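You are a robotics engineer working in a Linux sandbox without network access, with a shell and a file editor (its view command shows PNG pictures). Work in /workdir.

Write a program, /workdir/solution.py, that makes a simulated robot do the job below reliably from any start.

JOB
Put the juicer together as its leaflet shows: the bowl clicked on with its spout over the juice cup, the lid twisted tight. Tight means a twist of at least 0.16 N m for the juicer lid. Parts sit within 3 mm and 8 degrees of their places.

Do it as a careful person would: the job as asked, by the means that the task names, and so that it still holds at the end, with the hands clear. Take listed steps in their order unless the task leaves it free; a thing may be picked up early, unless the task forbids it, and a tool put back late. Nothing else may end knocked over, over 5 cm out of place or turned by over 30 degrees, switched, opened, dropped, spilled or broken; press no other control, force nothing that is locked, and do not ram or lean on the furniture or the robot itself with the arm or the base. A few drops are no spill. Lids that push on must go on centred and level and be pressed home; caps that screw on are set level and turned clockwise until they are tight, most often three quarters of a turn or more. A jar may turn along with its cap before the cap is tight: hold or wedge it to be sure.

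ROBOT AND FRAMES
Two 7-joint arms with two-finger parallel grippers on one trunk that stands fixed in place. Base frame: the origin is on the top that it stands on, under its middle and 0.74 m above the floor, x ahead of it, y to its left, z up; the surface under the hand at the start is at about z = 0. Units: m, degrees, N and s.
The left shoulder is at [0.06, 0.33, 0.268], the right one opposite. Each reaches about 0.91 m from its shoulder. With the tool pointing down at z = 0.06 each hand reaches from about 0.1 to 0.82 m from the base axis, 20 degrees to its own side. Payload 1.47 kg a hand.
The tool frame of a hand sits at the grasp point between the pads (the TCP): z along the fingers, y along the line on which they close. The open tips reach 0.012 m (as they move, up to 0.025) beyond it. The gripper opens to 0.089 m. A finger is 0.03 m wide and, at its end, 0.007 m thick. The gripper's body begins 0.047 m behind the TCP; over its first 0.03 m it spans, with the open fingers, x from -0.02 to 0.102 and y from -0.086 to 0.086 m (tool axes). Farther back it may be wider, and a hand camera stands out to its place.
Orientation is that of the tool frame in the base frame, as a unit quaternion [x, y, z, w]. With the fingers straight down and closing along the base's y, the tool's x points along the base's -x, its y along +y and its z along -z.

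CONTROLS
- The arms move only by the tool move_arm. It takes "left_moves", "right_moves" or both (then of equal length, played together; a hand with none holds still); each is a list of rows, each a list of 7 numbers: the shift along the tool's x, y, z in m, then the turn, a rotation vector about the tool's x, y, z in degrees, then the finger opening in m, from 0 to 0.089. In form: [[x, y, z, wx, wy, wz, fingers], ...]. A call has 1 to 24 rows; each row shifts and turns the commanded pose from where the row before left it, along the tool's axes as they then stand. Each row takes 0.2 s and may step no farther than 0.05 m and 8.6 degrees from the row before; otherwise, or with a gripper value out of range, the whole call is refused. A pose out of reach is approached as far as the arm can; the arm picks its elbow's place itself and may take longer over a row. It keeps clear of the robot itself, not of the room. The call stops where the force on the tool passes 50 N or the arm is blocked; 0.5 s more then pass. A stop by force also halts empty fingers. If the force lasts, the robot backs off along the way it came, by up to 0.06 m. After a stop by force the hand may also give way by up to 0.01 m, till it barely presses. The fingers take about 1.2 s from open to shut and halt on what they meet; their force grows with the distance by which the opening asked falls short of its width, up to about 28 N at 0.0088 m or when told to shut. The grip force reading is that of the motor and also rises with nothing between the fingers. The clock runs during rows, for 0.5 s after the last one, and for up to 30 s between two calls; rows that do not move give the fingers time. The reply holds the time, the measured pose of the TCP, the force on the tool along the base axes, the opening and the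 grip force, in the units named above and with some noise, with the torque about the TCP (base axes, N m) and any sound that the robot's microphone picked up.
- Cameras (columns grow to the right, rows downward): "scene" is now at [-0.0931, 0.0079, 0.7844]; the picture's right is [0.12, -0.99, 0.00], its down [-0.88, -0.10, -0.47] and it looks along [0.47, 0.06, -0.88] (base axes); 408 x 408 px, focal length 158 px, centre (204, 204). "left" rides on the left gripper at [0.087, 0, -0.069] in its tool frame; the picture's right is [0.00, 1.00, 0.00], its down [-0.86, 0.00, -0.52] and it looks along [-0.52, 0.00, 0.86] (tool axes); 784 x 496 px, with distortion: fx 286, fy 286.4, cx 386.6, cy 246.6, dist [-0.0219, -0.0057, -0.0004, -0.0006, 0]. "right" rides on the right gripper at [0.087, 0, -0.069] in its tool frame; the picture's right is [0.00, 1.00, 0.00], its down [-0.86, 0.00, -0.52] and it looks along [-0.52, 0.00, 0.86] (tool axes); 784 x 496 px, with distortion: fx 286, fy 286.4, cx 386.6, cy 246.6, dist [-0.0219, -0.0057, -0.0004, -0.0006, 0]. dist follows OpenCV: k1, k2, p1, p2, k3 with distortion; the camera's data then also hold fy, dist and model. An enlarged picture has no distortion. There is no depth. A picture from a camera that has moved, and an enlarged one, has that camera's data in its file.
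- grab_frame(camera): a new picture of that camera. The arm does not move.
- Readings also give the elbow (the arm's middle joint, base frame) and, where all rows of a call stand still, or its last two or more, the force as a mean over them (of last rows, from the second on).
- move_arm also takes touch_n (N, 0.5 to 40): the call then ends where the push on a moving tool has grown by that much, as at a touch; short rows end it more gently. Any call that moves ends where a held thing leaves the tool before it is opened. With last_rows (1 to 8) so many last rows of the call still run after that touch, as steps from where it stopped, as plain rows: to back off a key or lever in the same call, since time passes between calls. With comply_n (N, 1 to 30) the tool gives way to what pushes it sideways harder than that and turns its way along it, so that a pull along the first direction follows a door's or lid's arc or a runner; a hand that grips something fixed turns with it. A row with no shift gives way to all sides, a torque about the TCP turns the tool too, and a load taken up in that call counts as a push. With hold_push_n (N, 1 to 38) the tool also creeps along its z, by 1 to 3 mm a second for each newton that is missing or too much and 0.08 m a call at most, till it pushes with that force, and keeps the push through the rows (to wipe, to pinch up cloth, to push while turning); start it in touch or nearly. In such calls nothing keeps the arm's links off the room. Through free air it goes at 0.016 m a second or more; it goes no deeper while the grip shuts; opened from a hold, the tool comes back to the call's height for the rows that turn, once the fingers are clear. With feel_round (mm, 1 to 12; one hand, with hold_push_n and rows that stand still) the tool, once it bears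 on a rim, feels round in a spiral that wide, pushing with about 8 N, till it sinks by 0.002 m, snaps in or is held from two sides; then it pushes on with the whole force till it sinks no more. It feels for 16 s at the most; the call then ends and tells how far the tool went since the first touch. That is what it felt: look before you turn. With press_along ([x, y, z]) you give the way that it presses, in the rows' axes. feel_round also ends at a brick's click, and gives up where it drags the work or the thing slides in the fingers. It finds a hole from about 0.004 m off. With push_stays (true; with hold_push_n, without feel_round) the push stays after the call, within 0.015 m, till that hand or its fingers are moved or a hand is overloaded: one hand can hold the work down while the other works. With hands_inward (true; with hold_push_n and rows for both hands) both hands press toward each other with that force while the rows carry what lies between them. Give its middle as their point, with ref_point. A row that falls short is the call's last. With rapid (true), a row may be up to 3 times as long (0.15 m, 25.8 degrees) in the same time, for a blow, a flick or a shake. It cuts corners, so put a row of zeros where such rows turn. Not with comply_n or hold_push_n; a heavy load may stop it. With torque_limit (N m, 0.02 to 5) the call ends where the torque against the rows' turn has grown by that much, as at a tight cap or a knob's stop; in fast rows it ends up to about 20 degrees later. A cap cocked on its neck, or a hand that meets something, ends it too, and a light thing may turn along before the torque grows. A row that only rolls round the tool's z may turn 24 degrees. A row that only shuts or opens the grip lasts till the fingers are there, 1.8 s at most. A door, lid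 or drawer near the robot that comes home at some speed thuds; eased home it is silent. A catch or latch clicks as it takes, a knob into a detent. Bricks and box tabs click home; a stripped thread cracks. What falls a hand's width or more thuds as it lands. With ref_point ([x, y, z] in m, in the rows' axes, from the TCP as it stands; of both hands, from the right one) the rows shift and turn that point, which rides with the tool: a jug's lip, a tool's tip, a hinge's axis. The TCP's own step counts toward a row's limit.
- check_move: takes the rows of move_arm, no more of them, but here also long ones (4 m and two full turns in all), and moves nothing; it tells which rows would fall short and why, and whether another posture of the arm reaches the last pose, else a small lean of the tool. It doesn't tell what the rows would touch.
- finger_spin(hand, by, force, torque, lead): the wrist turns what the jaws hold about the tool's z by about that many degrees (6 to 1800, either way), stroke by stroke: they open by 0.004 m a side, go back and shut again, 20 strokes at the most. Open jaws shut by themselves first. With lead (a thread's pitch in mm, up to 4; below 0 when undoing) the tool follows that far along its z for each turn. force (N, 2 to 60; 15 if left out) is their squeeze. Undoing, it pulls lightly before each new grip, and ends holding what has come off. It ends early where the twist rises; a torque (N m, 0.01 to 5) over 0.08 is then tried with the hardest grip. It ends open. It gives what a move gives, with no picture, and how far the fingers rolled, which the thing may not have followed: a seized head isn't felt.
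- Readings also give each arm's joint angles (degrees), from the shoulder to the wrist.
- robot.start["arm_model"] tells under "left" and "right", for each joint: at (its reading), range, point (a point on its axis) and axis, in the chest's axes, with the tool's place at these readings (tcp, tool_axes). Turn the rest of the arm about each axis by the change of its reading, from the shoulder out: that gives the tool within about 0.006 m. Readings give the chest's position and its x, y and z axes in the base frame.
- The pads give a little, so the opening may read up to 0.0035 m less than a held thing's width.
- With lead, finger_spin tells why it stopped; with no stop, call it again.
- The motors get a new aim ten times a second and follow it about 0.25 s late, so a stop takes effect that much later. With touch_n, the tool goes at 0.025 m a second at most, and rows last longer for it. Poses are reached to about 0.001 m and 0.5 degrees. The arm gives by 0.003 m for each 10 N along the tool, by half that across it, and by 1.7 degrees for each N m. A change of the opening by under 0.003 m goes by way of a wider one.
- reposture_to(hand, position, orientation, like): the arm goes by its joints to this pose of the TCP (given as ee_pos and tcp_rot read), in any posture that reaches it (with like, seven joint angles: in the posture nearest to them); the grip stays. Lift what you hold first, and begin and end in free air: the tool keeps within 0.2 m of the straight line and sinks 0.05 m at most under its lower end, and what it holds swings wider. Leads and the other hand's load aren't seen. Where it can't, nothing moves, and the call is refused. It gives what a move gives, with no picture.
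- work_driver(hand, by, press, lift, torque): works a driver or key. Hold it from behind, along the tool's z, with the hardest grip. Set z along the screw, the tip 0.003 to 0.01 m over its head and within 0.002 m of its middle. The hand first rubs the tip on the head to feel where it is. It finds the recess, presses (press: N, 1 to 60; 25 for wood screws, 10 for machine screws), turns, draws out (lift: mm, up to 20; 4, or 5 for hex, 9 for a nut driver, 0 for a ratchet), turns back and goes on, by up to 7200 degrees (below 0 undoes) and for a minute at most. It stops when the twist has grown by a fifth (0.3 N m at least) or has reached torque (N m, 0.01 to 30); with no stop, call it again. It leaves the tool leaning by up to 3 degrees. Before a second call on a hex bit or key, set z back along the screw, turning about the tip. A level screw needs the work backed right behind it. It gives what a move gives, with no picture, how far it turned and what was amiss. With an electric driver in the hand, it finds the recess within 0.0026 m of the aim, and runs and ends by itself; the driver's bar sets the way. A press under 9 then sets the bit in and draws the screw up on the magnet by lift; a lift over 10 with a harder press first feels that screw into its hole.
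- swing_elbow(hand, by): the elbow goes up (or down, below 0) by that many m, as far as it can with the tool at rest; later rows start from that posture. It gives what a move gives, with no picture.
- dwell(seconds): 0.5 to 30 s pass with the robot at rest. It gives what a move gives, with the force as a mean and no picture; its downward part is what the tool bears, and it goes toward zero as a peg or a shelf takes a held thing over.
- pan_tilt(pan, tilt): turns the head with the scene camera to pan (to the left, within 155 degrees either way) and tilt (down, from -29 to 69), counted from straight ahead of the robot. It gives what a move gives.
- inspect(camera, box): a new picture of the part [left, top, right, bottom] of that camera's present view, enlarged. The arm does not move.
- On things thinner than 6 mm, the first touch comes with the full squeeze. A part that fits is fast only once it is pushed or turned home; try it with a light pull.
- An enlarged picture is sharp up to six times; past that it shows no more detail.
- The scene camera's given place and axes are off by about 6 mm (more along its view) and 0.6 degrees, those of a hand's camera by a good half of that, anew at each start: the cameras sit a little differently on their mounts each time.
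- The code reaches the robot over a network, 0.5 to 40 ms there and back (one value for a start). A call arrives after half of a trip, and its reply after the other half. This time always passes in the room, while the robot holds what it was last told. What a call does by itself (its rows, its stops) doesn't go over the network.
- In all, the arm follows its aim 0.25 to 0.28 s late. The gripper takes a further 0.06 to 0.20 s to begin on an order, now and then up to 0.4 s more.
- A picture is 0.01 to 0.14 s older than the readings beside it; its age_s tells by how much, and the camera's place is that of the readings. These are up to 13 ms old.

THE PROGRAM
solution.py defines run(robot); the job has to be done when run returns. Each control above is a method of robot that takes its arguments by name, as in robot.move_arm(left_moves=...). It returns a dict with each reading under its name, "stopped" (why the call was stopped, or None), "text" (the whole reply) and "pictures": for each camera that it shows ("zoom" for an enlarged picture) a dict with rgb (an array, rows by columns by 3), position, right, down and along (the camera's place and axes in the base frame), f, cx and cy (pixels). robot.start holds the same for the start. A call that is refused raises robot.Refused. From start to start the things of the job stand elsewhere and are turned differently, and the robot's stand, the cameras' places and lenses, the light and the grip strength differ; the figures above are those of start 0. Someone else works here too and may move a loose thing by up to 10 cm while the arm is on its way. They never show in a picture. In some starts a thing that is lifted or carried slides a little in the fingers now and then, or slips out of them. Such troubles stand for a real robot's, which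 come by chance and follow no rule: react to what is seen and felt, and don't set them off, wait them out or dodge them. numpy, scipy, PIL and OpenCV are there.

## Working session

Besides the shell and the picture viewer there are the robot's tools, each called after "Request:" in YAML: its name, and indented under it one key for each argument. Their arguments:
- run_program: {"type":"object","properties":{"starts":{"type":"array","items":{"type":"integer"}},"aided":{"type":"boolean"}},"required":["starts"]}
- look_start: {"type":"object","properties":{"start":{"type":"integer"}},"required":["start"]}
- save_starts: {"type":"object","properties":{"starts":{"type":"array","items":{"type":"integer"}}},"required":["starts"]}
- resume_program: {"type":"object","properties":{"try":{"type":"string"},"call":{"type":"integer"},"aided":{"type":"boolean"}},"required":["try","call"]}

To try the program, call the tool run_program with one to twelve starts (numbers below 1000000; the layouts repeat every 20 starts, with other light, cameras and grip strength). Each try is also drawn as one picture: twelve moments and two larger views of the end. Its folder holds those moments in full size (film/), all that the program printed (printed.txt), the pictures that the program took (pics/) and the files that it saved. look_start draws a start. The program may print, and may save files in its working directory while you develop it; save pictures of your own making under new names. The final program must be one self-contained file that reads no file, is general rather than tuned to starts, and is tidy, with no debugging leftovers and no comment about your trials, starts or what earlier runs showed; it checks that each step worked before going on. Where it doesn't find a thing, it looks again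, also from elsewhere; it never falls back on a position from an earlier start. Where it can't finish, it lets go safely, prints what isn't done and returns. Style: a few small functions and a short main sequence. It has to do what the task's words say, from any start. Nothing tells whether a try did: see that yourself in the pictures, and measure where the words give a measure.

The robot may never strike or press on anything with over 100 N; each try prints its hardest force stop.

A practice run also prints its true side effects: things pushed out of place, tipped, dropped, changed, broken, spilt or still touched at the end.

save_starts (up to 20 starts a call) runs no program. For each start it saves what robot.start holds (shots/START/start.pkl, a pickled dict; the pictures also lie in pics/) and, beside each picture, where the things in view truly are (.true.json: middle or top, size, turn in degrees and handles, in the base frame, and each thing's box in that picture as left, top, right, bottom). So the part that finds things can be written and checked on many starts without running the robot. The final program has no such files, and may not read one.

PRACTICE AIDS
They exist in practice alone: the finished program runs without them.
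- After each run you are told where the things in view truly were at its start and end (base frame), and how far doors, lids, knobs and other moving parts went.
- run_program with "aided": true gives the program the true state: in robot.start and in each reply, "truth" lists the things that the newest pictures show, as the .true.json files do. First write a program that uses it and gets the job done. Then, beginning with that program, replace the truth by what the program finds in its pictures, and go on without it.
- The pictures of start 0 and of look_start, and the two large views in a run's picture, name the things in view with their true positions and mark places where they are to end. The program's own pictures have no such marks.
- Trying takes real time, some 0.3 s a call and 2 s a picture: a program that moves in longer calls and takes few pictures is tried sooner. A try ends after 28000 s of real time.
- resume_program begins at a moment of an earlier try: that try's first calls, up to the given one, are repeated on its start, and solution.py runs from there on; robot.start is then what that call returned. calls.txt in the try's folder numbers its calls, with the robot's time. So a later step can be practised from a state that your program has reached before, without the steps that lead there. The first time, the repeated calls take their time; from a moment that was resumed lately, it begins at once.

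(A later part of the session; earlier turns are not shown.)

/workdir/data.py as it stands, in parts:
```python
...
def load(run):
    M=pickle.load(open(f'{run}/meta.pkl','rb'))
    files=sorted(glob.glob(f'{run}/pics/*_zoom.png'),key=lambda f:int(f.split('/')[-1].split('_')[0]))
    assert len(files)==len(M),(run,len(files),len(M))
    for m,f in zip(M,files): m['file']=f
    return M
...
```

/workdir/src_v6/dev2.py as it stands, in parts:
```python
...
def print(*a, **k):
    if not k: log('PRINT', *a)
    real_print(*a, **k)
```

Request:
run_program:
  starts: [200,201,202,203,204,205,206,207,208,209]
  aided: false

```text
start 200: the program ran to its end; ended at 473 s after 289 calls; force stops 0; side effects: none; picture: runs/045_start200/film.png
truly, at the start (base frame, m): juicer base middle [0.271, -0.068, 0.066], turned -114.0 degrees; wiper cage middle [0.26, 0.393, 0.042], turned 152.0 degrees; juicer sieve middle [0.412, -0.4, 0.043], turned -85.0 degrees; auger middle [0.219, -0.237, 0.043], turned 93.0 degrees; pusher middle [0.202, 0.509, 0.042], turned 73.0 degrees; juice cup middle [0.282, 0.111, 0.033], turned 53.0 degrees; juicing bowl middle [0.378, -0.281, 0.047], turned -85.0 degrees; juicer lid middle [0.403, 0.35, 0.041], turned -90.0 degrees; juicer leaflet middle [0.496, 0.05, 0.133], turned -90.0 degrees; right juicer tray middle [0.306, -0.333, 0.006], turned -85.0 degrees
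truly, at the end (base frame, m): juicer base middle [0.271, -0.068, 0.066], turned -114.0 degrees; wiper cage middle [0.303, -0.082, 0.142], turned 69.0 degrees; juicer sieve middle [0.303, -0.083, 0.143], turned -34.0 degrees; auger middle [0.304, -0.083, 0.143], turned 118.0 degrees; pusher middle [0.305, -0.083, 0.225], turned 91.0 degrees; juice cup middle [0.212, -0.043, 0.042], turned 137.0 degrees; juicing bowl middle [0.274, -0.09, 0.143], turned -115.0 degrees; juicer lid middle [0.304, -0.083, 0.21], turned 80.0 degrees; right juicer tray middle [0.306, -0.333, 0.006], turned -85.0 degrees; left juicer tray middle [0.308, 0.415, 0.006], turned -90.0 degrees
the juice cup is in place
the juicing bowl is in place
the wiper cage is in place
the juicer sieve is in place
the auger is in place
the juicer lid is in place
the pusher is in place

start 201: the program ran to its end; ended at 412 s after 254 calls; force stops 0; side effects: none; picture: runs/045_start201/film.png
truly, at the start (base frame, m): juicer base middle [0.241, 0.175, 0.066], turned -31.0 degrees; wiper cage middle [0.366, 0.589, 0.042], turned -90.0 degrees; juicer sieve middle [0.445, -0.305, 0.043], turned -89.0 degrees; auger middle [0.177, -0.004, 0.039], turned -122.0 degrees; pusher middle [0.168, 0.494, 0.042], turned 107.0 degrees; juice cup middle [0.244, 0.601, 0.037], turned -9.0 degrees; juicing bowl middle [0.419, -0.184, 0.047], turned -89.0 degrees; juicer lid middle [0.362, 0.459, 0.041], turned -90.0 degrees; juicer leaflet middle [0.5, 0.139, 0.133], turned -90.0 degrees; right juicer tray middle [0.344, -0.232, 0.006], turned -89.0 degrees; left juicer tray middle [0.267, 0.523, 0.006], turned -90.0 degrees
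truly, at the end (base frame, m): juicer base middle [0.241, 0.175, 0.066], turned -31.0 degrees; wiper cage middle [0.259, 0.207, 0.142], turned -168.0 degrees; juicer sieve middle [0.258, 0.207, 0.143], turned -24.0 degrees; auger middle [0.26, 0.207, 0.143], turned -84.0 degrees; pusher middle [0.259, 0.206, 0.225], turned 26.0 degrees; juice cup middle [0.209, 0.12, 0.042], turned -59.0 degrees; juicing bowl middle [0.264, 0.176, 0.143], turned -30.0 degrees; juicer lid middle [0.26, 0.207, 0.21], turned 161.0 degrees; right juicer tray middle [0.344, -0.232, 0.006], turned -89.0 degrees
the juice cup is in place
the juicing bowl is in place
the wiper cage is in place
the juicer sieve is in place
the auger is in place
the juicer lid is in place
the pusher is in place

start 202: the program ran to its end; ended at 418 s after 257 calls; force stops 0; side effects: none; picture: runs/045_start202/film.png
truly, at the start (base frame, m): juicer base middle [0.315, 0.224, 0.066], turned 123.0 degrees; wiper cage middle [0.406, 0.594, 0.042], turned -17.0 degrees; juicer sieve middle [0.272, -0.3, 0.043], turned -91.0 degrees; auger middle [0.437, -0.142, 0.043], turned 87.0 degrees; pusher middle [0.301, 0.402, 0.042], turned 17.0 degrees; juice cup middle [0.244, 0.545, 0.037], turned 152.0 degrees; juicing bowl middle [0.257, -0.136, 0.047], turned 166.0 degrees; juicer lid middle [0.453, 0.45, 0.041], turned -90.0 degrees; juicer leaflet middle [0.546, 0.15, 0.133], turned -90.0 degrees; right juicer tray middle [0.358, -0.215, 0.006], turned -90.0 degrees; left juicer tray middle [0.358, 0.515, 0.006], turned -90.0 degrees
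truly, at the end (base frame, m): juicer base middle [0.315, 0.224, 0.066], turned 123.0 degrees; wiper cage middle [0.283, 0.204, 0.142], turned -90.0 degrees; juicer sieve middle [0.283, 0.204, 0.143], turned -37.0 degrees; auger middle [0.284, 0.204, 0.143], turned 139.0 degrees; pusher middle [0.284, 0.204, 0.226], turned -26.0 degrees; juice cup middle [0.369, 0.258, 0.042], turned -141.0 degrees; juicing bowl middle [0.294, 0.233, 0.143], turned 122.0 degrees; juicer lid middle [0.284, 0.204, 0.211], turned 129.0 degrees; left juicer tray middle [0.358, 0.515, 0.006], turned -90.0 degrees; right juicer tray middle [0.358, -0.215, 0.006], turned -90.0 degrees
the juice cup is in place
the juicing bowl is in place
the wiper cage is in place
the juicer sieve is in place
the auger is in place
the juicer lid is in place
the pusher is in place

start 203: the program ran to its end; ended at 446 s after 274 calls; force stops 0; side effects: none; picture: runs/045_start203/film.png
truly, at the start (base frame, m): juicer base middle [0.293, 0.168, 0.066], turned -153.0 degrees; wiper cage middle [0.455, 0.528, 0.042], turned -92.0 degrees; juicer sieve middle [0.481, -0.365, 0.043], turned 144.0 degrees; auger middle [0.287, -0.423, 0.039], turned 135.0 degrees; pusher middle [0.268, 0.383, 0.042], turned 41.0 degrees; juice cup middle [0.324, 0.491, 0.037], turned 58.0 degrees; juicing bowl middle [0.321, -0.175, 0.047], turned 112.0 degrees; juicer lid middle [0.445, 0.399, 0.041], turned -92.0 degrees; juicer leaflet middle [0.546, 0.1, 0.133], turned -90.0 degrees; right juicer tray middle [0.358, -0.265, 0.006], turned -90.0 degrees; left juicer tray middle [0.352, 0.467, 0.006], turned -92.0 degrees
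truly, at the end (base frame, m): juicer base middle [0.293, 0.168, 0.066], turned -153.0 degrees; wiper cage middle [0.308, 0.135, 0.142], turned -164.0 degrees; juicer sieve middle [0.308, 0.135, 0.143], turned -151.0 degrees; pusher middle [0.309, 0.135, 0.225], turned -13.0 degrees; juice cup middle [0.264, 0.224, 0.042], turned 8.0 degrees; juicing bowl middle [0.281, 0.148, 0.143], turned -153.0 degrees; juicer lid middle [0.309, 0.135, 0.21], turned 89.0 degrees; left juicer tray middle [0.352, 0.467, 0.006], turned -92.0 degrees; right juicer tray middle [0.358, -0.265, 0.006], turned -90.0 degrees
the fingers met something at the juice cup; trying again
the juice cup is in place
the juicing bowl is in place
the wiper cage is in place
the juicer sieve is in place
the auger is in place
the juicer lid is in place
the pusher is in place

start 204: the program ran to its end; ended at 398 s after 245 calls; force stops 0; side effects: none; picture: runs/045_start204/film.png
truly, at the start (base frame, m): juicer base middle [0.307, 0.217, 0.066], turned -104.0 degrees; wiper cage middle [0.467, 0.528, 0.042], turned -90.0 degrees; juicer sieve middle [0.441, -0.284, 0.043], turned -95.0 degrees; auger middle [0.295, -0.354, 0.043], turned 15.0 degrees; pusher middle [0.556, 0.559, 0.038], turned -174.0 degrees; juice cup middle [0.353, 0.389, 0.037], turned -127.0 degrees; juicing bowl middle [0.23, -0.004, 0.043], turned -141.0 degrees; juicer lid middle [0.462, 0.398, 0.041], turned -90.0 degrees; juicer leaflet middle [0.546, 0.1, 0.133], turned -90.0 degrees; left juicer tray middle [0.367, 0.463, 0.006], turned -90.0 degrees
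truly, at the end (base frame, m): juicer base middle [0.307, 0.217, 0.066], turned -104.0 degrees; wiper cage middle [0.342, 0.208, 0.142], turned -143.0 degrees; juicer sieve middle [0.341, 0.209, 0.143], turned -48.0 degrees; auger middle [0.342, 0.208, 0.143], turned -18.0 degrees; pusher middle [0.343, 0.207, 0.226], turned -107.0 degrees; juice cup middle [0.246, 0.232, 0.042], turned -172.0 degrees; juicing bowl middle [0.314, 0.194, 0.143], turned -103.0 degrees; juicer lid middle [0.342, 0.208, 0.211], turned 128.0 degrees; left juicer tray middle [0.367, 0.463, 0.006], turned -90.0 degrees; right juicer tray middle [0.352, -0.287, 0.006], turned -84.0 degrees
the juice cup is in place
the juicing bowl is in place
the wiper cage is in place
the juicer sieve is in place
the auger is in place
the juicer lid is in place
the pusher is in place

start 205: the program ran to its end; ended at 434 s after 275 calls; force stops 0; side effects: none; picture: runs/045_start205/film.png
truly, at the start (base frame, m): juicer base middle [0.294, 0.204, 0.066], turned -116.0 degrees; wiper cage middle [0.408, 0.548, 0.042], turned -23.0 degrees; juicer sieve middle [0.498, -0.208, 0.043], turned -46.0 degrees; auger middle [0.327, -0.303, 0.043], turned -45.0 degrees; pusher middle [0.276, 0.513, 0.042], turned -21.0 degrees; juice cup middle [0.245, 0.382, 0.037], turned 120.0 degrees; juicing bowl middle [0.292, -0.082, 0.045], turned -30.0 degrees; juicer lid middle [0.453, 0.4, 0.041], turned -90.0 degrees; juicer leaflet middle [0.546, 0.1, 0.133], turned -90.0 degrees; left juicer tray middle [0.358, 0.465, 0.006], turned -90.0 degrees; right juicer tray middle [0.369, -0.268, 0.006], turned -89.0 degrees
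truly, at the end (base frame, m): juicer base middle [0.294, 0.204, 0.066], turned -116.0 degrees; wiper cage middle [0.327, 0.188, 0.142], turned -93.0 degrees; juicer sieve middle [0.328, 0.187, 0.143], turned 3.0 degrees; auger middle [0.327, 0.188, 0.143], turned -69.0 degrees; pusher middle [0.327, 0.189, 0.225], turned -88.0 degrees; juice cup middle [0.236, 0.231, 0.042], turned 63.0 degrees; juicing bowl middle [0.297, 0.182, 0.143], turned -117.0 degrees; juicer lid middle [0.327, 0.188, 0.21], turned 126.0 degrees; right juicer tray middle [0.369, -0.268, 0.006], turned -89.0 degrees; left juicer tray middle [0.358, 0.465, 0.006], turned -90.0 degrees
the juice cup is in place
the juicing bowl is in place
the wiper cage is in place
the juicer sieve is in place
the auger is in place
the juicer lid is in place
the pusher is in place

start 206: the program ran to its end; ended at 461 s after 286 calls; force stops 0; side effects: none; picture: runs/045_start206/film.png
truly, at the start (base frame, m): juicer base middle [0.25, 0.025, 0.066], turned -118.0 degrees; wiper cage middle [0.458, 0.5, 0.042], turned -90.0 degrees; juicer sieve middle [0.461, -0.4, 0.043], turned -83.0 degrees; auger middle [0.17, -0.148, 0.039], turned -14.0 degrees; pusher middle [0.563, 0.466, 0.038], turned -20.0 degrees; juice cup middle [0.381, 0.392, 0.037], turned 38.0 degrees; juicing bowl middle [0.247, -0.337, 0.047], turned -119.0 degrees; juicer lid middle [0.325, 0.239, 0.037], turned -142.0 degrees; juicer leaflet middle [0.55, 0.065, 0.133], turned -90.0 degrees; right juicer tray middle [0.353, -0.337, 0.006], turned -83.0 degrees
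truly, at the end (base frame, m): juicer base middle [0.25, 0.025, 0.066], turned -118.0 degrees; wiper cage middle [0.281, 0.008, 0.142], turned -169.0 degrees; juicer sieve middle [0.28, 0.007, 0.143], turned -8.0 degrees; auger middle [0.282, 0.007, 0.143], turned -36.0 degrees; pusher middle [0.283, 0.007, 0.225], turned -133.0 degrees; juice cup middle [0.194, 0.055, 0.042], turned -23.0 degrees; juicing bowl middle [0.252, 0.003, 0.143], turned -119.0 degrees; juicer lid middle [0.282, 0.007, 0.21], turned 127.0 degrees; left juicer tray middle [0.358, 0.435, 0.006], turned -90.0 degrees; right juicer tray middle [0.353, -0.337, 0.006], turned -83.0 degrees
the juice cup is in place
the juicing bowl lies otherwise than it seemed; trying again
the juicing bowl lies otherwise than it seemed; trying again
the juicing bowl is in place
the wiper cage is in place
the juicer sieve is in place
the auger is in place
the juicer lid is in place
the pusher is in place

start 207: the program ran to its end; ended at 582 s after 365 calls; force stops 0; side effects: none; picture: runs/045_start207/film.png
truly, at the start (base frame, m): juicer base middle [0.191, 0.107, 0.066], turned 49.0 degrees; wiper cage middle [0.426, 0.499, 0.042], turned -13.0 degrees; juicer sieve middle [0.32, -0.427, 0.043], turned -67.0 degrees; auger middle [0.541, -0.304, 0.039], turned 115.0 degrees; pusher middle [0.24, 0.447, 0.042], turned -105.0 degrees; juice cup middle [0.267, 0.346, 0.037], turned -104.0 degrees; juicing bowl middle [0.293, -0.25, 0.047], turned -165.0 degrees; juicer lid middle [0.408, 0.351, 0.041], turned -90.0 degrees; juicer leaflet middle [0.496, 0.05, 0.133], turned -90.0 degrees; left juicer tray middle [0.313, 0.415, 0.006], turned -90.0 degrees; right juicer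 tray middle [0.351, -0.33, 0.006], turned -95.0 degrees
truly, at the end (base frame, m): juicer base middle [0.191, 0.107, 0.066], turned 49.0 degrees; wiper cage middle [0.164, 0.132, 0.142], turned -87.0 degrees; juicer sieve middle [0.164, 0.132, 0.143], turned -90.0 degrees; auger middle [0.164, 0.131, 0.143], turned -39.0 degrees; pusher middle [0.163, 0.131, 0.226], turned 158.0 degrees; juice cup middle [0.24, 0.065, 0.042], turned -118.0 degrees; juicing bowl middle [0.194, 0.13, 0.143], turned 49.0 degrees; juicer lid middle [0.163, 0.131, 0.211], turned 89.0 degrees; right juicer tray middle [0.351, -0.331, 0.006], turned -95.0 degrees; left juicer tray middle [0.313, 0.415, 0.006], turned -90.0 degrees
the juice cup is in place
the juicing bowl is not where it was; trying again
the right hand did not get through; trying again
the juicing bowl is in place
the wiper cage is in place
the juicer sieve is in place
the auger is in place
the juicer lid is in place
the pusher is in place

start 208: the program ran to its end; ended at 405 s after 248 calls; force stops 0; side effects: none; picture: runs/045_start208/film.png
truly, at the start (base frame, m): juicer base middle [0.296, 0.085, 0.066], turned -35.0 degrees; wiper cage middle [0.457, 0.486, 0.042], turned -88.0 degrees; juicer sieve middle [0.307, -0.114, 0.039], turned -148.0 degrees; auger middle [0.294, -0.308, 0.043], turned 80.0 degrees; pusher middle [0.259, 0.512, 0.042], turned 145.0 degrees; juice cup middle [0.349, 0.466, 0.037], turned -171.0 degrees; juicing bowl middle [0.485, -0.3, 0.047], turned 6.0 degrees; juicer lid middle [0.455, 0.356, 0.041], turned -88.0 degrees; juicer leaflet middle [0.546, 0.05, 0.133], turned -90.0 degrees; right juicer tray middle [0.381, -0.315, 0.006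], turned -90.0 degrees; left juicer tray middle [0.359, 0.419, 0.006], turned -88.0 degrees
truly, at the end (base frame, m): juicer base middle [0.296, 0.085, 0.066], turned -35.0 degrees; wiper cage middle [0.317, 0.114, 0.142], turned -154.0 degrees; juicer sieve middle [0.317, 0.113, 0.143], turned -134.0 degrees; auger middle [0.316, 0.115, 0.143], turned 127.0 degrees; pusher middle [0.317, 0.114, 0.225], turned -174.0 degrees; juice cup middle [0.259, 0.034, 0.042], turned 61.0 degrees; juicing bowl middle [0.319, 0.084, 0.143], turned -35.0 degrees; juicer lid middle [0.317, 0.115, 0.21], turned -171.0 degrees; right juicer tray middle [0.381, -0.315, 0.006], turned -90.0 degrees; left juicer tray middle [0.359, 0.419, 0.006], turned -88.0 degrees
the juice cup is in place
the juicing bowl is in place
the wiper cage is in place
the juicer sieve is in place
the auger is in place
the juicer lid is in place
the pusher is in place

start 209: the program ran to its end; ended at 426 s after 268 calls; force stops 0; side effects: none; picture: runs/045_start209/film.png
truly, at the start (base frame, m): juicer base middle [0.299, 0.154, 0.066], turned 134.0 degrees; wiper cage middle [0.476, 0.528, 0.042], turned -90.0 degrees; juicer sieve middle [0.413, -0.362, 0.043], turned -70.0 degrees; auger middle [0.28, -0.352, 0.043], turned -79.0 degrees; pusher middle [0.348, 0.359, 0.042], turned 34.0 degrees; juice cup middle [0.304, 0.541, 0.037], turned 179.0 degrees; juicing bowl middle [0.325, -0.211, 0.047], turned -89.0 degrees; juicer lid middle [0.472, 0.398, 0.041], turned -90.0 degrees; juicer leaflet middle [0.546, 0.1, 0.133], turned -90.0 degrees; right juicer tray middle [0.358, -0.265, 0.006], turned -90.0 degrees
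truly, at the end (base frame, m): juicer base middle [0.299, 0.154, 0.066], turned 134.0 degrees; wiper cage middle [0.272, 0.129, 0.142], turned -156.0 degrees; juicer sieve middle [0.271, 0.129, 0.143], turned -2.0 degrees; auger middle [0.273, 0.129, 0.143], turned -51.0 degrees; pusher middle [0.273, 0.129, 0.226], turned -16.0 degrees; juice cup middle [0.344, 0.2, 0.042], turned 179.0 degrees; juicing bowl middle [0.277, 0.159, 0.143], turned 134.0 degrees; juicer lid middle [0.273, 0.129, 0.211], turned 124.0 degrees; left juicer tray middle [0.376, 0.463, 0.006], turned -90.0 degrees; right juicer tray middle [0.358, -0.265, 0.006], turned -90.0 degrees
the fingers met something at the juice cup; trying again
the juice cup is in place
the juicing bowl is in place
the wiper cage is in place
the juicer sieve is in place
the auger is in place
the juicer lid is in place
the pusher is in place
```

```bash
cd /workdir; ls runs/045_start207 runs/045_start207/film | head -40; grep -n -i -E "stop|block|short" runs/045_start207/calls.txt | cut -c1-260 | head -20; head -c 900 runs/045_start207/calls.txt
```

```text
runs/045_start207:
calls.txt
film
film.png
pics
printed.txt
solution.py

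runs/045_start207/film:
00_0s.png
01_30s.png
02_59s.png
03_92s.png
04_128s.png
05_164s.png
06_195s.png
07_247s.png
08_311s.png
09_389s.png
10_482s.png
11_582s.png
1 0.9 s move_arm
2 1.6 s move_arm
3 2.8 s pan_tilt
4 8.1 s move_arm
5 9.0 s move_arm
6 10.0 s swing_elbow
7 10.7 s move_arm
8 16.1 s move_arm
9 17.0 s move_arm
10 17.7 s move_arm
11 17.7 s inspect
12 17.8 s inspect
13 17.8 s inspect
14 20.1 s inspect
15 20.1 s inspect
16 21.7 s inspect
17 21.7 s inspect
18 25.2 s inspect
19 25.2 s inspect
20 30.3 s inspect
21 30.3 s inspect
22 32.5 s inspect
23 32.5 s inspect
24 35.2 s inspect
25 35.3 s inspect
26 40.0 s inspect
27 40.0 s inspect
28 44.0 s inspect
29 44.0 s inspect
30 50.8 s move_arm
31 51.5 s move_arm
32 52.9 s move_arm
33 52.9 s inspect
34 55.6 s move_arm
35 58.7 s move_arm
36 58.7 s inspect
37 62.4 s move_arm
38 62.4 s inspect
39 66.2 s move_arm
40 67.5 s swing_elbow
41 67.5 s inspect
42 79.9 s move_arm
43 81.4 s swing_elbow
44 84.7 s move_arm
45 85.6 s swing_elbow
46 85.7 s inspect
47 88.7 s move_arm
48 89.4 s move_arm
49 89.5 s insp
```

View /workdir/runs/045_start207/film.png

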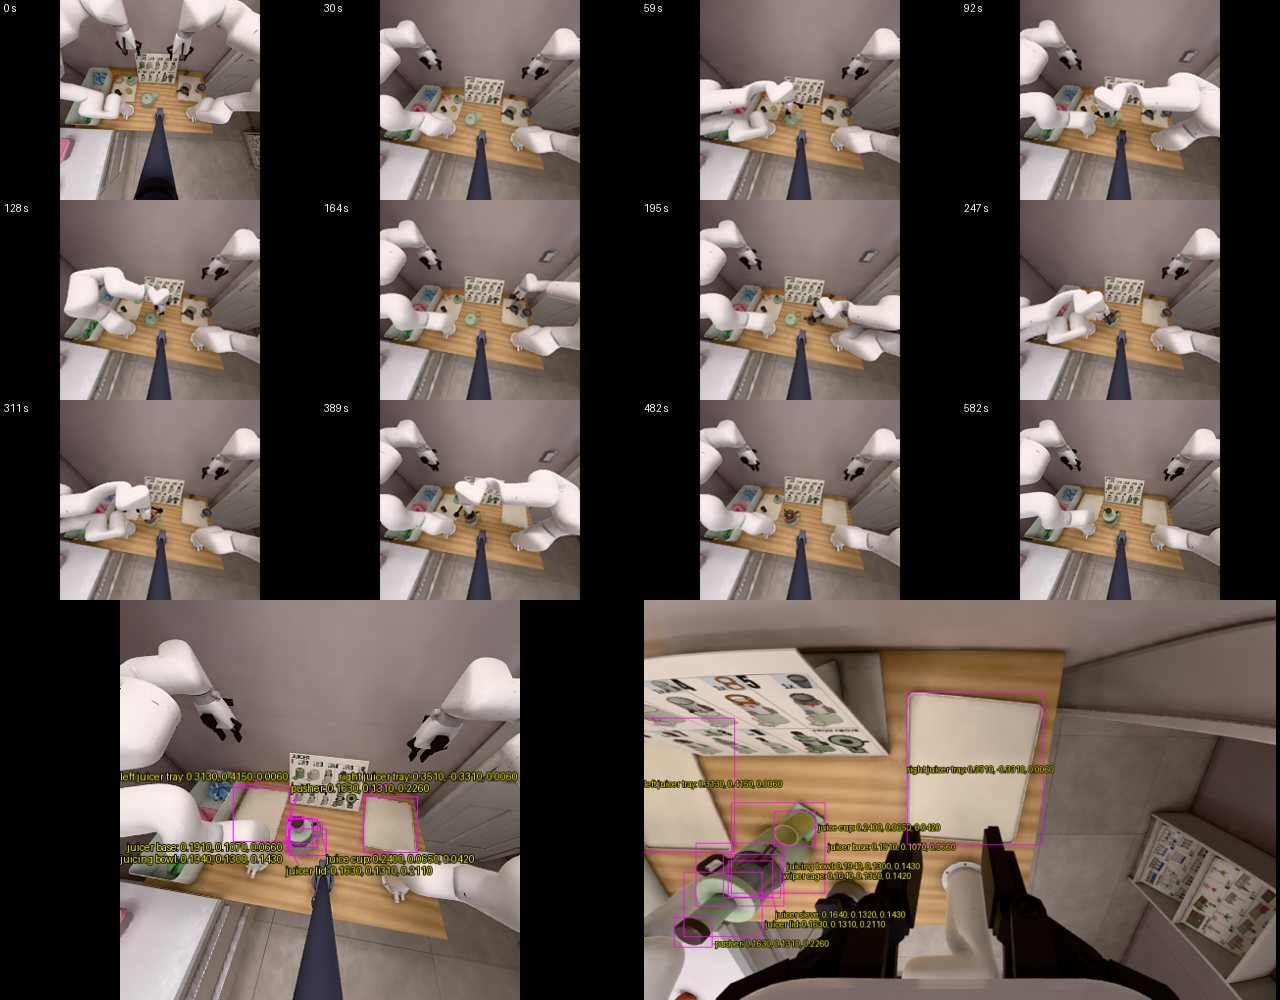

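```bash
cd /workdir && python - <<'EOF'
from PIL import Image
ims=[Image.open(f'runs/045_start{s}/film.png') for s in range(200,210)]
W=Image.new('RGB',(640*3,400*4))
for i,im in enumerate(ims): W.paste(im.crop((640,600,1280,1000)),((i%3)*640,(i//3)*400))
W.save('ends045.png')
EOF
awk '$2>150 && $2<250' runs/045_start207/calls.txt | tr '\n' ';'
```

```text
89 150.7 s move_arm;90 152.4 s move_arm;91 152.4 s inspect;92 152.5 s inspect;93 152.5 s inspect;94 157.0 s inspect;95 157.1 s inspect;96 160.0 s check_move;97 164.4 s move_arm;98 164.4 s inspect;99 166.9 s move_arm;100 168.8 s move_arm;101 170.7 s move_arm;102 172.0 s move_arm;103 173.7 s move_arm;104 173.7 s inspect;105 176.6 s move_arm;106 182.7 s move_arm;107 184.0 s move_arm;108 184.7 s move_arm;109 189.2 s move_arm;110 189.9 s move_arm;111 189.9 s inspect;112 192.3 s move_arm;113 194.7 s move_arm;114 196.2 s move_arm;115 197.1 s move_arm;116 198.4 s move_arm;117 199.1 s move_arm;118 199.9 s move_arm;119 202.4 s move_arm;120 204.1 s move_arm;121 204.1 s inspect;122 204.2 s inspect;123 204.2 s inspect;124 208.1 s check_move;125 212.8 s move_arm;126 212.8 s inspect;127 216.2 s move_arm;128 218.2 s move_arm;129 220.1 s move_arm;130 220.1 s inspect;131 222.2 s move_arm;132 223.1 s move_arm;133 223.2 s inspect;134 225.7 s move_arm;135 229.1 s move_arm;136 229.1 s inspect;137 232.4 s move_arm;138 233.3 s swing_elbow;139 233.3 s inspect;140 236.2 s move_arm;141 236.2 s inspect;142 238.6 s move_arm;143 240.9 s move_arm;144 241.7 s move_arm;145 243.8 s move_arm;146 244.5 s move_arm;147 246.6 s move_arm;148 248.8 s move_arm;
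```

View /workdir/ends045.png

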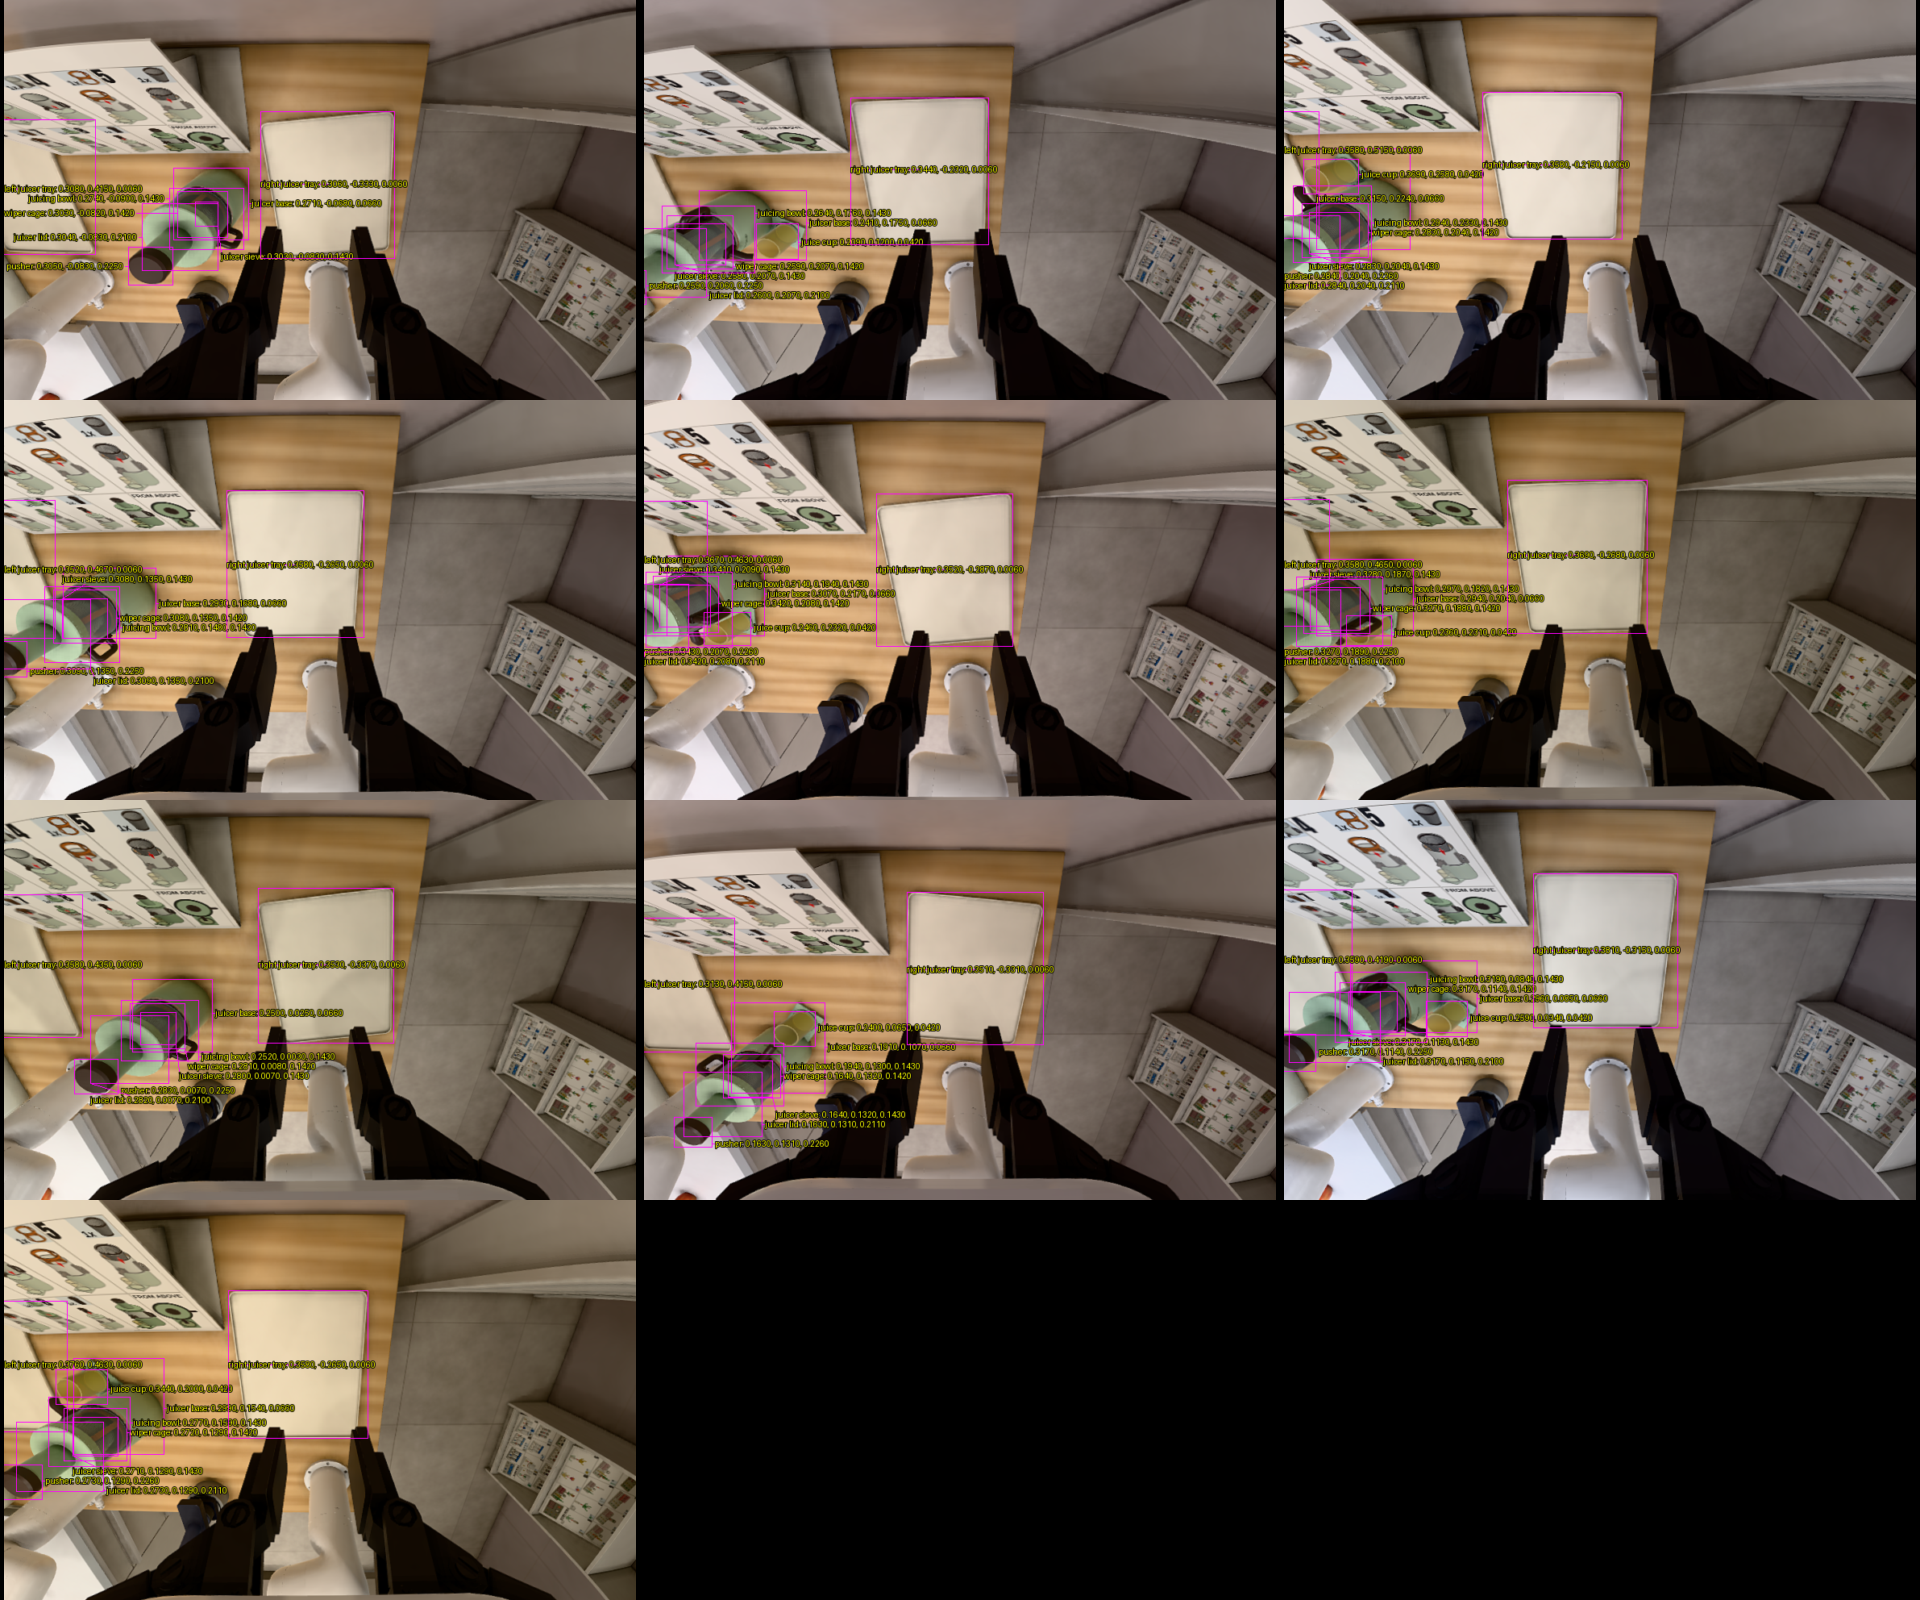

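```bash
cd /workdir && cp solution.py final_v1.py && cat > solution.py <<'EOF'
def run(robot):
    print(robot.start["text"][:1500])
EOF
```

```text
(no output)
```

Request:
resume_program:
  try: "045_start207"
  call: 107

```text
start 207: the program ran to its end; ended at 184 s after 0 calls; force stops 0; side effects: jc bowl is still touched; picture: runs/046_start207/film.png
truly, at the start (base frame, m): juicer base middle [0.191, 0.107, 0.066], turned 49.0 degrees; wiper cage middle [0.426, 0.499, 0.042], turned -13.0 degrees; juicer sieve middle [0.32, -0.427, 0.043], turned -67.0 degrees; auger middle [0.541, -0.304, 0.039], turned 115.0 degrees; pusher middle [0.24, 0.447, 0.042], turned -105.0 degrees; juice cup middle [0.267, 0.346, 0.037], turned -104.0 degrees; juicing bowl middle [0.293, -0.25, 0.047], turned -165.0 degrees; juicer lid middle [0.408, 0.351, 0.041], turned -90.0 degrees; juicer leaflet middle [0.496, 0.05, 0.133], turned -90.0 degrees; left juicer tray middle [0.313, 0.415, 0.006], turned -90.0 degrees; right juicer tray middle [0.351, -0.33, 0.006], turned -95.0 degrees
truly, at the end (base frame, m): juicer base middle [0.191, 0.107, 0.066], turned 49.0 degrees; wiper cage middle [0.426, 0.499, 0.042], turned -13.0 degrees; juicer sieve middle [0.321, -0.427, 0.043], turned -67.0 degrees; auger middle [0.541, -0.304, 0.039], turned 115.0 degrees; pusher middle [0.24, 0.447, 0.042], turned -105.0 degrees; juice cup middle [0.24, 0.065, 0.042], turned -118.0 degrees; juicing bowl middle [0.181, 0.226, 0.197], turned 51.0 degrees; juicer lid middle [0.408, 0.351, 0.041], turned -90.0 degrees; left juicer tray middle [0.313, 0.415, 0.006], turned -90.0 degrees; juicer leaflet middle [0.496, 0.05, 0.133], turned -90.0 degrees
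time_s: 184.0
left_ee_pos: [0.4285, 0.4599, 0.4202]
left_tcp_rot: [0.998, 0.003, 0.07, -0.003]
left_force: [0.3, 0.0, 0.3]
left_wrist_torque: [0.01, 0.02, -0.03]
left_grip_width: 0.0886
left_grasp_force: 0.0
left_joint angles: [0.0, -22.0, -15.7, 108.1, -4.1, 85.3, -14.7]
left_elbow: [-0.0022, 0.3423, 0.5593]
right_ee_pos: [0.1405, 0.1794, 0.2398]
right_tcp_rot: [0.995, -0.097, 0.005, 0.011]
right_force: [5.1, -8.3, -5.3]
right_wrist_torque: [-0.31, -0.15, 0.04]
right_grip_width: 0.0048
right_grasp_force: 25.4
right_joint angles: [45.9, 11.7, 38.7, 103.2, -8.4, 69.1, 98.3]
right_elbow: [0.1056, -0.2339, 0.5445]
right hand out of reach, approached as far as the arm can: row 4 (row 4: the arm would meet the other arm; short by 0.008 m and 3.0 degrees)
right joints allow a turn about the tool's z of: [80.0, -30.0]
the left upper arm leant on something, up to 11 N
chest position: [0.0, 0.0002, 0.268]
chest axes: [[1.0, 0.0, 0.0], [0.0, 1.0, 0.0], [0.0, 0.0, 1.0]]
head pan, tilt: [8.0, 55.0]
```

Request:
resume_program:
  try: "045_start207"
  call: 108

```text
start 207: the program ran to its end; ended at 185 s after 0 calls; force stops 0; side effects: jc bowl is still touched; picture: runs/047_start207/film.png
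truly, at the start (base frame, m): juicer base middle [0.191, 0.107, 0.066], turned 49.0 degrees; wiper cage middle [0.426, 0.499, 0.042], turned -13.0 degrees; juicer sieve middle [0.32, -0.427, 0.043], turned -67.0 degrees; auger middle [0.541, -0.304, 0.039], turned 115.0 degrees; pusher middle [0.24, 0.447, 0.042], turned -105.0 degrees; juice cup middle [0.267, 0.346, 0.037], turned -104.0 degrees; juicing bowl middle [0.293, -0.25, 0.047], turned -165.0 degrees; juicer lid middle [0.408, 0.351, 0.041], turned -90.0 degrees; juicer leaflet middle [0.496, 0.05, 0.133], turned -90.0 degrees; left juicer tray middle [0.313, 0.415, 0.006], turned -90.0 degrees; right juicer tray middle [0.351, -0.33, 0.006], turned -95.0 degrees
truly, at the end (base frame, m): juicer base middle [0.191, 0.107, 0.066], turned 49.0 degrees; wiper cage middle [0.426, 0.499, 0.042], turned -13.0 degrees; juicer sieve middle [0.321, -0.427, 0.043], turned -67.0 degrees; pusher middle [0.24, 0.447, 0.042], turned -105.0 degrees; juice cup middle [0.24, 0.065, 0.042], turned -118.0 degrees; juicing bowl middle [0.181, 0.227, 0.197], turned 51.0 degrees; juicer lid middle [0.408, 0.351, 0.041], turned -90.0 degrees; left juicer tray middle [0.313, 0.415, 0.006], turned -90.0 degrees; juicer leaflet middle [0.496, 0.05, 0.133], turned -90.0 degrees
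time_s: 184.7
left_ee_pos: [0.4285, 0.4598, 0.4202]
left_tcp_rot: [0.998, 0.002, 0.07, -0.003]
left_force: [0.3, 0.0, 0.3]
left_wrist_torque: [0.01, 0.02, -0.03]
left_grip_width: 0.0886
left_grasp_force: 0.0
left_joint angles: [0.0, -22.0, -15.7, 108.1, -4.1, 85.3, -14.7]
left_elbow: [-0.0022, 0.3423, 0.5593]
right_ee_pos: [0.1404, 0.1801, 0.2398]
right_tcp_rot: [0.995, -0.098, 0.005, 0.011]
right_force: [5.9, -8.5, -5.2]
right_wrist_torque: [-0.31, -0.14, 0.01]
right_grip_width: 0.0048
right_grasp_force: 25.4
right_joint angles: [46.0, 11.8, 38.6, 103.1, -8.5, 69.1, 98.5]
right_elbow: [0.1056, -0.2329, 0.5435]
right hand out of reach, approached as far as the arm can: row 1 (row 1: the arm would meet the other arm; short by 0.014 m and 2.0 degrees)
right joints allow a turn about the tool's z of: [80.0, -30.0]
the left upper arm leant on something, up to 9 N
chest position: [0.0, 0.0002, 0.268]
chest axes: [[1.0, 0.0, 0.0], [0.0, 1.0, 0.0], [0.0, 0.0, 1.0]]
head pan, tilt: [8.0, 55.0]
```

```bash
cd /workdir && cp final_v1.py solution.py
```

```text
(no output)
```

```bash
cd /workdir && cat dev.sh; cat src/dev.py | cut -c1-220; grep -l -r -E "leant|would meet" runs/*/printed.txt | head; cat lg.sh
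```

```text
bash lib.sh; cat core.py src/dev.py src/dev2.py > solution.py


# ================= dev
import pickle, sys, time, traceback
np.set_printoptions(precision=4, suppress=True, linewidth=200)
LOG = []; META = []; TRUTH = {}
def log(*a):
    with open('log.txt', 'a') as f: print(*a, file=f)
def tpose(t):
    a = np.radians(t['yaw']); off = {BOWL: [-0.0185, 0.0235], BASE: [0, 0.0365]}.get(t['name'], [0, 0])
    return pose_of(*t['centre'][:2], t['foot_top_z'][0]) @ spin(a) @ pose_of(*off)
def fmt(T):
    return '(%.1f %.1f %.1f y%.0f t%.1f)' % (*T[:3, 3] * 1000, yaw_of(T) / DEG, tilt_of(T) / DEG)
def ftr(n):
    t = TRUTH.get(n)
    return 'T(%.1f %.1f %.0f y%.0f t%s)' % (*tpose(t)[:3, 3] * 1000, t['yaw'], t['tilt']) if t else 'T?'
def stack():
    return [f.name for f in traceback.extract_stack() if f.filename == __file__ or 'solution' in f.filename]
class Proxy:
    def __init__(s, r):
        s.r = r; s.start = r.start; s.Refused = r.Refused; s.n = 0; s.last = r.start; s.upd(r.start)
    def upd(s, r):
        for t in r.get('truth') or []:
            if 'yaw' in t:
                o = TRUTH.get(t['name'])
                if o and t['name'] != CTX.get('load') and np.linalg.norm(np.subtract(o['centre'], t['centre'])) > .004 and t['name'] not in CTX.get('mounted', []): log('  MOVED', t['name'], o['centre'], t['centre'], t['t
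                TRUTH[t['name']] = t
    def __getattr__(s, name):
        def call(**k):
            r = getattr(s.r, name)(**k); s.n += 1; s.upd(r)
            st = '>'.join(x for x in stack() if x not in ('run', 'call', 'stack', 'move', 'mount', '<lambda>', 'real_run', 'wrapped', '<genexpr>', 'deliver', 'attempt', 'get_bearings', 'send'))
            if name in ('move_arm', 'swing_elbow', 'reposture_to'):
                s.last = r
                h = k.get('hand') or ('left' if 'left_moves' in k else 'right')
                T = pose_of(*r[h + '_ee_pos'], Rotation.from_quat(r[h + '_tcp_rot']).as_rotvec())
                J = r[h + '_joint angles']
                log(s.n, '%.0fs' % r['time_s'], h[0], st, fmt(T @ DOWN), 'F', r[h + '_force'], 'Tz', r[h + '_wrist_torque'][2], 'w%.1f' % (r[h + '_grip_width'] * 1000),
                    'J', *np.round(J).astype(int), 'Ez%.2f' % r[h + '_elbow'][2], ('STOP ' + r['stopped'][14:110]) if r['stopped'] else '', ('HEARD %s' % r['heard']) if r.get('heard') else '')
            elif name == 'inspect':
                h = k['camera']; m = dict(n=s.n, stack=st, cam=h, box=k['box'], truth=dict(TRUTH), pic={a: b for a, b in r['pictures']['zoom'].items() if a != 'rgb'}, **CTX)
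                if h != 'scene': m.update(tcp=s.last[h + '_ee_pos'], rot=s.last[h + '_tcp_rot'], w=s.last[h + '_grip_width'])
                META.append(m); pickle.dump(META, open('meta.pkl', 'wb'))
                if r.get('heard'): log(s.n, 'HEARD', r['heard'])
            return r
        return call
CTX = {}
real_run = run
def run(robot):
    try:
        p = Proxy(robot); real_run(p); p.grab_frame(camera='scene'); p.grab_frame(camera='left'); p.grab_frame(camera='right')
        if BASE in TRUTH:
            B = tpose(TRUTH[BASE]); o = []
            for n in STEPS:
                t = TRUTH[n]; d = (tpose(t)[:3, 3] - (B @ pose_of(*STEPS[n].seat))[:3, 3]) * 1000
                o.append('%s %.1f/%.0f t%d%s' % (n[-4:], np.hypot(*d[:2]), d[2], t['tilt'], ' dy%.0f' % (wrap((t['yaw'] - TRUTH[BASE]['yaw']) * DEG) / DEG) if n == BOWL else ''))
            log('END', *o)
    except Exception: log(traceback.format_exc()); print(traceback.format_exc()[-600:])
runs/005_start0/printed.txt
runs/022_start1/printed.txt
runs/046_start207/printed.txt
runs/047_start207/printed.txt
sed -E 's/ J [-0-9 ]+Ez[0-9.]+//; s/STOP +[0-9]* \((left|right) hand\): the force on the tool changed.* (HEARD.*)/TOUCH \2/; s/STOP +[0-9]* \((left|right) hand\): the force on the tool changed.*/TOUCH/; s/juicer |juicing |wiper |juice //g' $1/log.txt | cut -c1-${W:-190}
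```

```bash
cd /workdir && ls runs/046_start207 runs/046_start207/film; python - <<'EOF'
import pickle,glob
p=sorted(glob.glob('shots/*/start.pkl'))[0]
s=pickle.load(open(p,'rb'))
print(s.keys())
import json
print(json.dumps(s['arm_model'])[:2500])
EOF
```

```text
runs/046_start207:
calls.txt
film
film.png
printed.txt
solution.py

runs/046_start207/film:
00_0s.png
01_16s.png
02_30s.png
03_44s.png
04_59s.png
05_80s.png
06_108s.png
07_121s.png
08_135s.png
09_152s.png
10_174s.png
11_184s.png
dict_keys(['stopped', 'text', 'time_s', 'left_ee_pos', 'left_tcp_rot', 'left_force', 'left_wrist_torque', 'left_grip_width', 'left_grasp_force', 'left_joint angles', 'left_elbow', 'right_ee_pos', 'right_tcp_rot', 'right_force', 'right_wrist_torque', 'right_grip_width', 'right_grasp_force', 'right_joint angles', 'right_elbow', 'chest position', 'chest axes', 'head pan, tilt', 'pictures', 'arm_model'])
{"left": {"at": [46.56, -12.8, -7.43, 118.46, -1.71, 74.25, -140.2], "range": [[-175.0, 175.0], [-116.0, 118.0], [-175.0, 175.0], [-3.0, 181.0], [-175.0, 175.0], [-95.0, 178.0], [-175.0, 175.0]], "point": [[0.06, 0.33, 0.0], [0.06, 0.33, 0.0], [0.0154, 0.3771, 0.2858], [0.0552, 0.345, 0.2973], [0.3262, 0.1224, 0.2788], [0.3262, 0.1224, 0.2788], [0.3846, 0.0737, 0.1818]], "axis": [[0.0, 0.0, -1.0], [0.7261, 0.6875, 0.0], [0.1524, -0.1609, -0.9751], [0.6333, 0.7734, -0.0287], [-0.7397, 0.6158, 0.2715], [0.6398, 0.7685, 0.0001], [0.0, -0.0001, 1.0]], "slides": [false, false, false, false, false, false, false], "tcp": [0.3846, 0.0738, 0.032], "tool_axes": [[-1.0, -0.0004, 0.0], [-0.0004, 1.0, 0.0001], [0.0, 0.0001, -1.0]]}, "right": {"at": [74.02, -44.14, -39.7, 120.86, -26.54, 95.26, -139.41], "range": [[-175.0, 175.0], [-116.0, 118.0], [-175.0, 175.0], [-3.0, 181.0], [-175.0, 175.0], [-95.0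, 178.0], [-175.0, 175.0]], "point": [[0.06, -0.33, 0.0], [0.06, -0.33, 0.0], [0.0038, -0.5262, 0.2103], [0.0441, -0.5075, 0.2384], [0.3207, -0.316, 0.3389], [0.3207, -0.316, 0.3389], [0.3784, -0.2665, 0.2419]], "axis": [[0.0, 0.0, 1.0], [-0.9614, 0.2752, 0.0], [-0.1917, -0.6695, 0.7176], [-0.6135, 0.6525, 0.4449], [0.7559, 0.6482, 0.0918], [-0.6509, 0.7591, 0.0], [0.0001, 0.0001, -1.0]], "slides": [false, false, false, false, false, false, false], "tcp": [0.3784, -0.2665, 0.0921], "tool_axes": [[-1.0, -0.0004, -0.0001], [-0.0004, 1.0, 0.0001], [0.0001, 0.0001, -1.0]]}}
```

```bash
cd /workdir && grep -h -E "leant|would meet" runs/005_start0/printed.txt runs/022_start1/printed.txt | cut -c1-250 | head; ls runs/045_start207/pics | sed -n 1,12p; python - <<'EOF'
from PIL import Image
a=Image.open('runs/046_start207/film.png'); print(a.size)
b=Image.open('runs/046_start207/film/11_184s.png'); print(b.size)
c=Image.open('runs/045_start207/film/11_582s.png')
W=Image.new('RGB',(1632,816))
W.paste(b.resize((816,816),Image.LANCZOS),(0,0)); W.paste(c.resize((816,816),Image.LANCZOS),(816,0)); W.save('t207.png')
EOF
```

```text
    TEXT ['the left forearm leant on something, up to 20 N']
    TEXT ['the left forearm leant on something, up to 20 N']
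    TEXT ['the left forearm leant on something, up to 21 N']
    TEXT ['the left forearm leant on something, up to 17 N']
    TEXT ['the left forearm leant on something, up to 17 N']
    TEXT ['the left forearm leant on something, up to 17 N']
left left hand would fall short: row 9, 10 (row 9: the arm would meet the other arm; short by 0.031 m and 6.0 degrees; no clear posture reaches the last pose from here; it does with the tool turned by [-18.0, -24.0, 0.0] degrees about the base axes)
left left hand would fall short: row 10 (row 10: the arm would meet the other arm; short by 0.048 m and 8.0 degrees; no clear posture reaches the last pose from here; it does with the tool turned by [-15.0, -2.0, 0.0] degrees about the base axes)
left left hand would fall short: row 7, 8, 9, 10 (row 7: the arm would meet the other arm; short by 0.023 m and 5.0 degrees; no clear posture reaches the last pose from here; it does with the tool turned by [20.0, -22.0, -4.0] degrees about the base 
000_left.json
000_left.png
000_right.json
000_right.png
000_scene.json
000_scene.png
013_zoom.json
013_zoom.png
014_zoom.json
014_zoom.png
015_zoom.json
015_zoom.png
(1280, 1000)
(640, 400)
```

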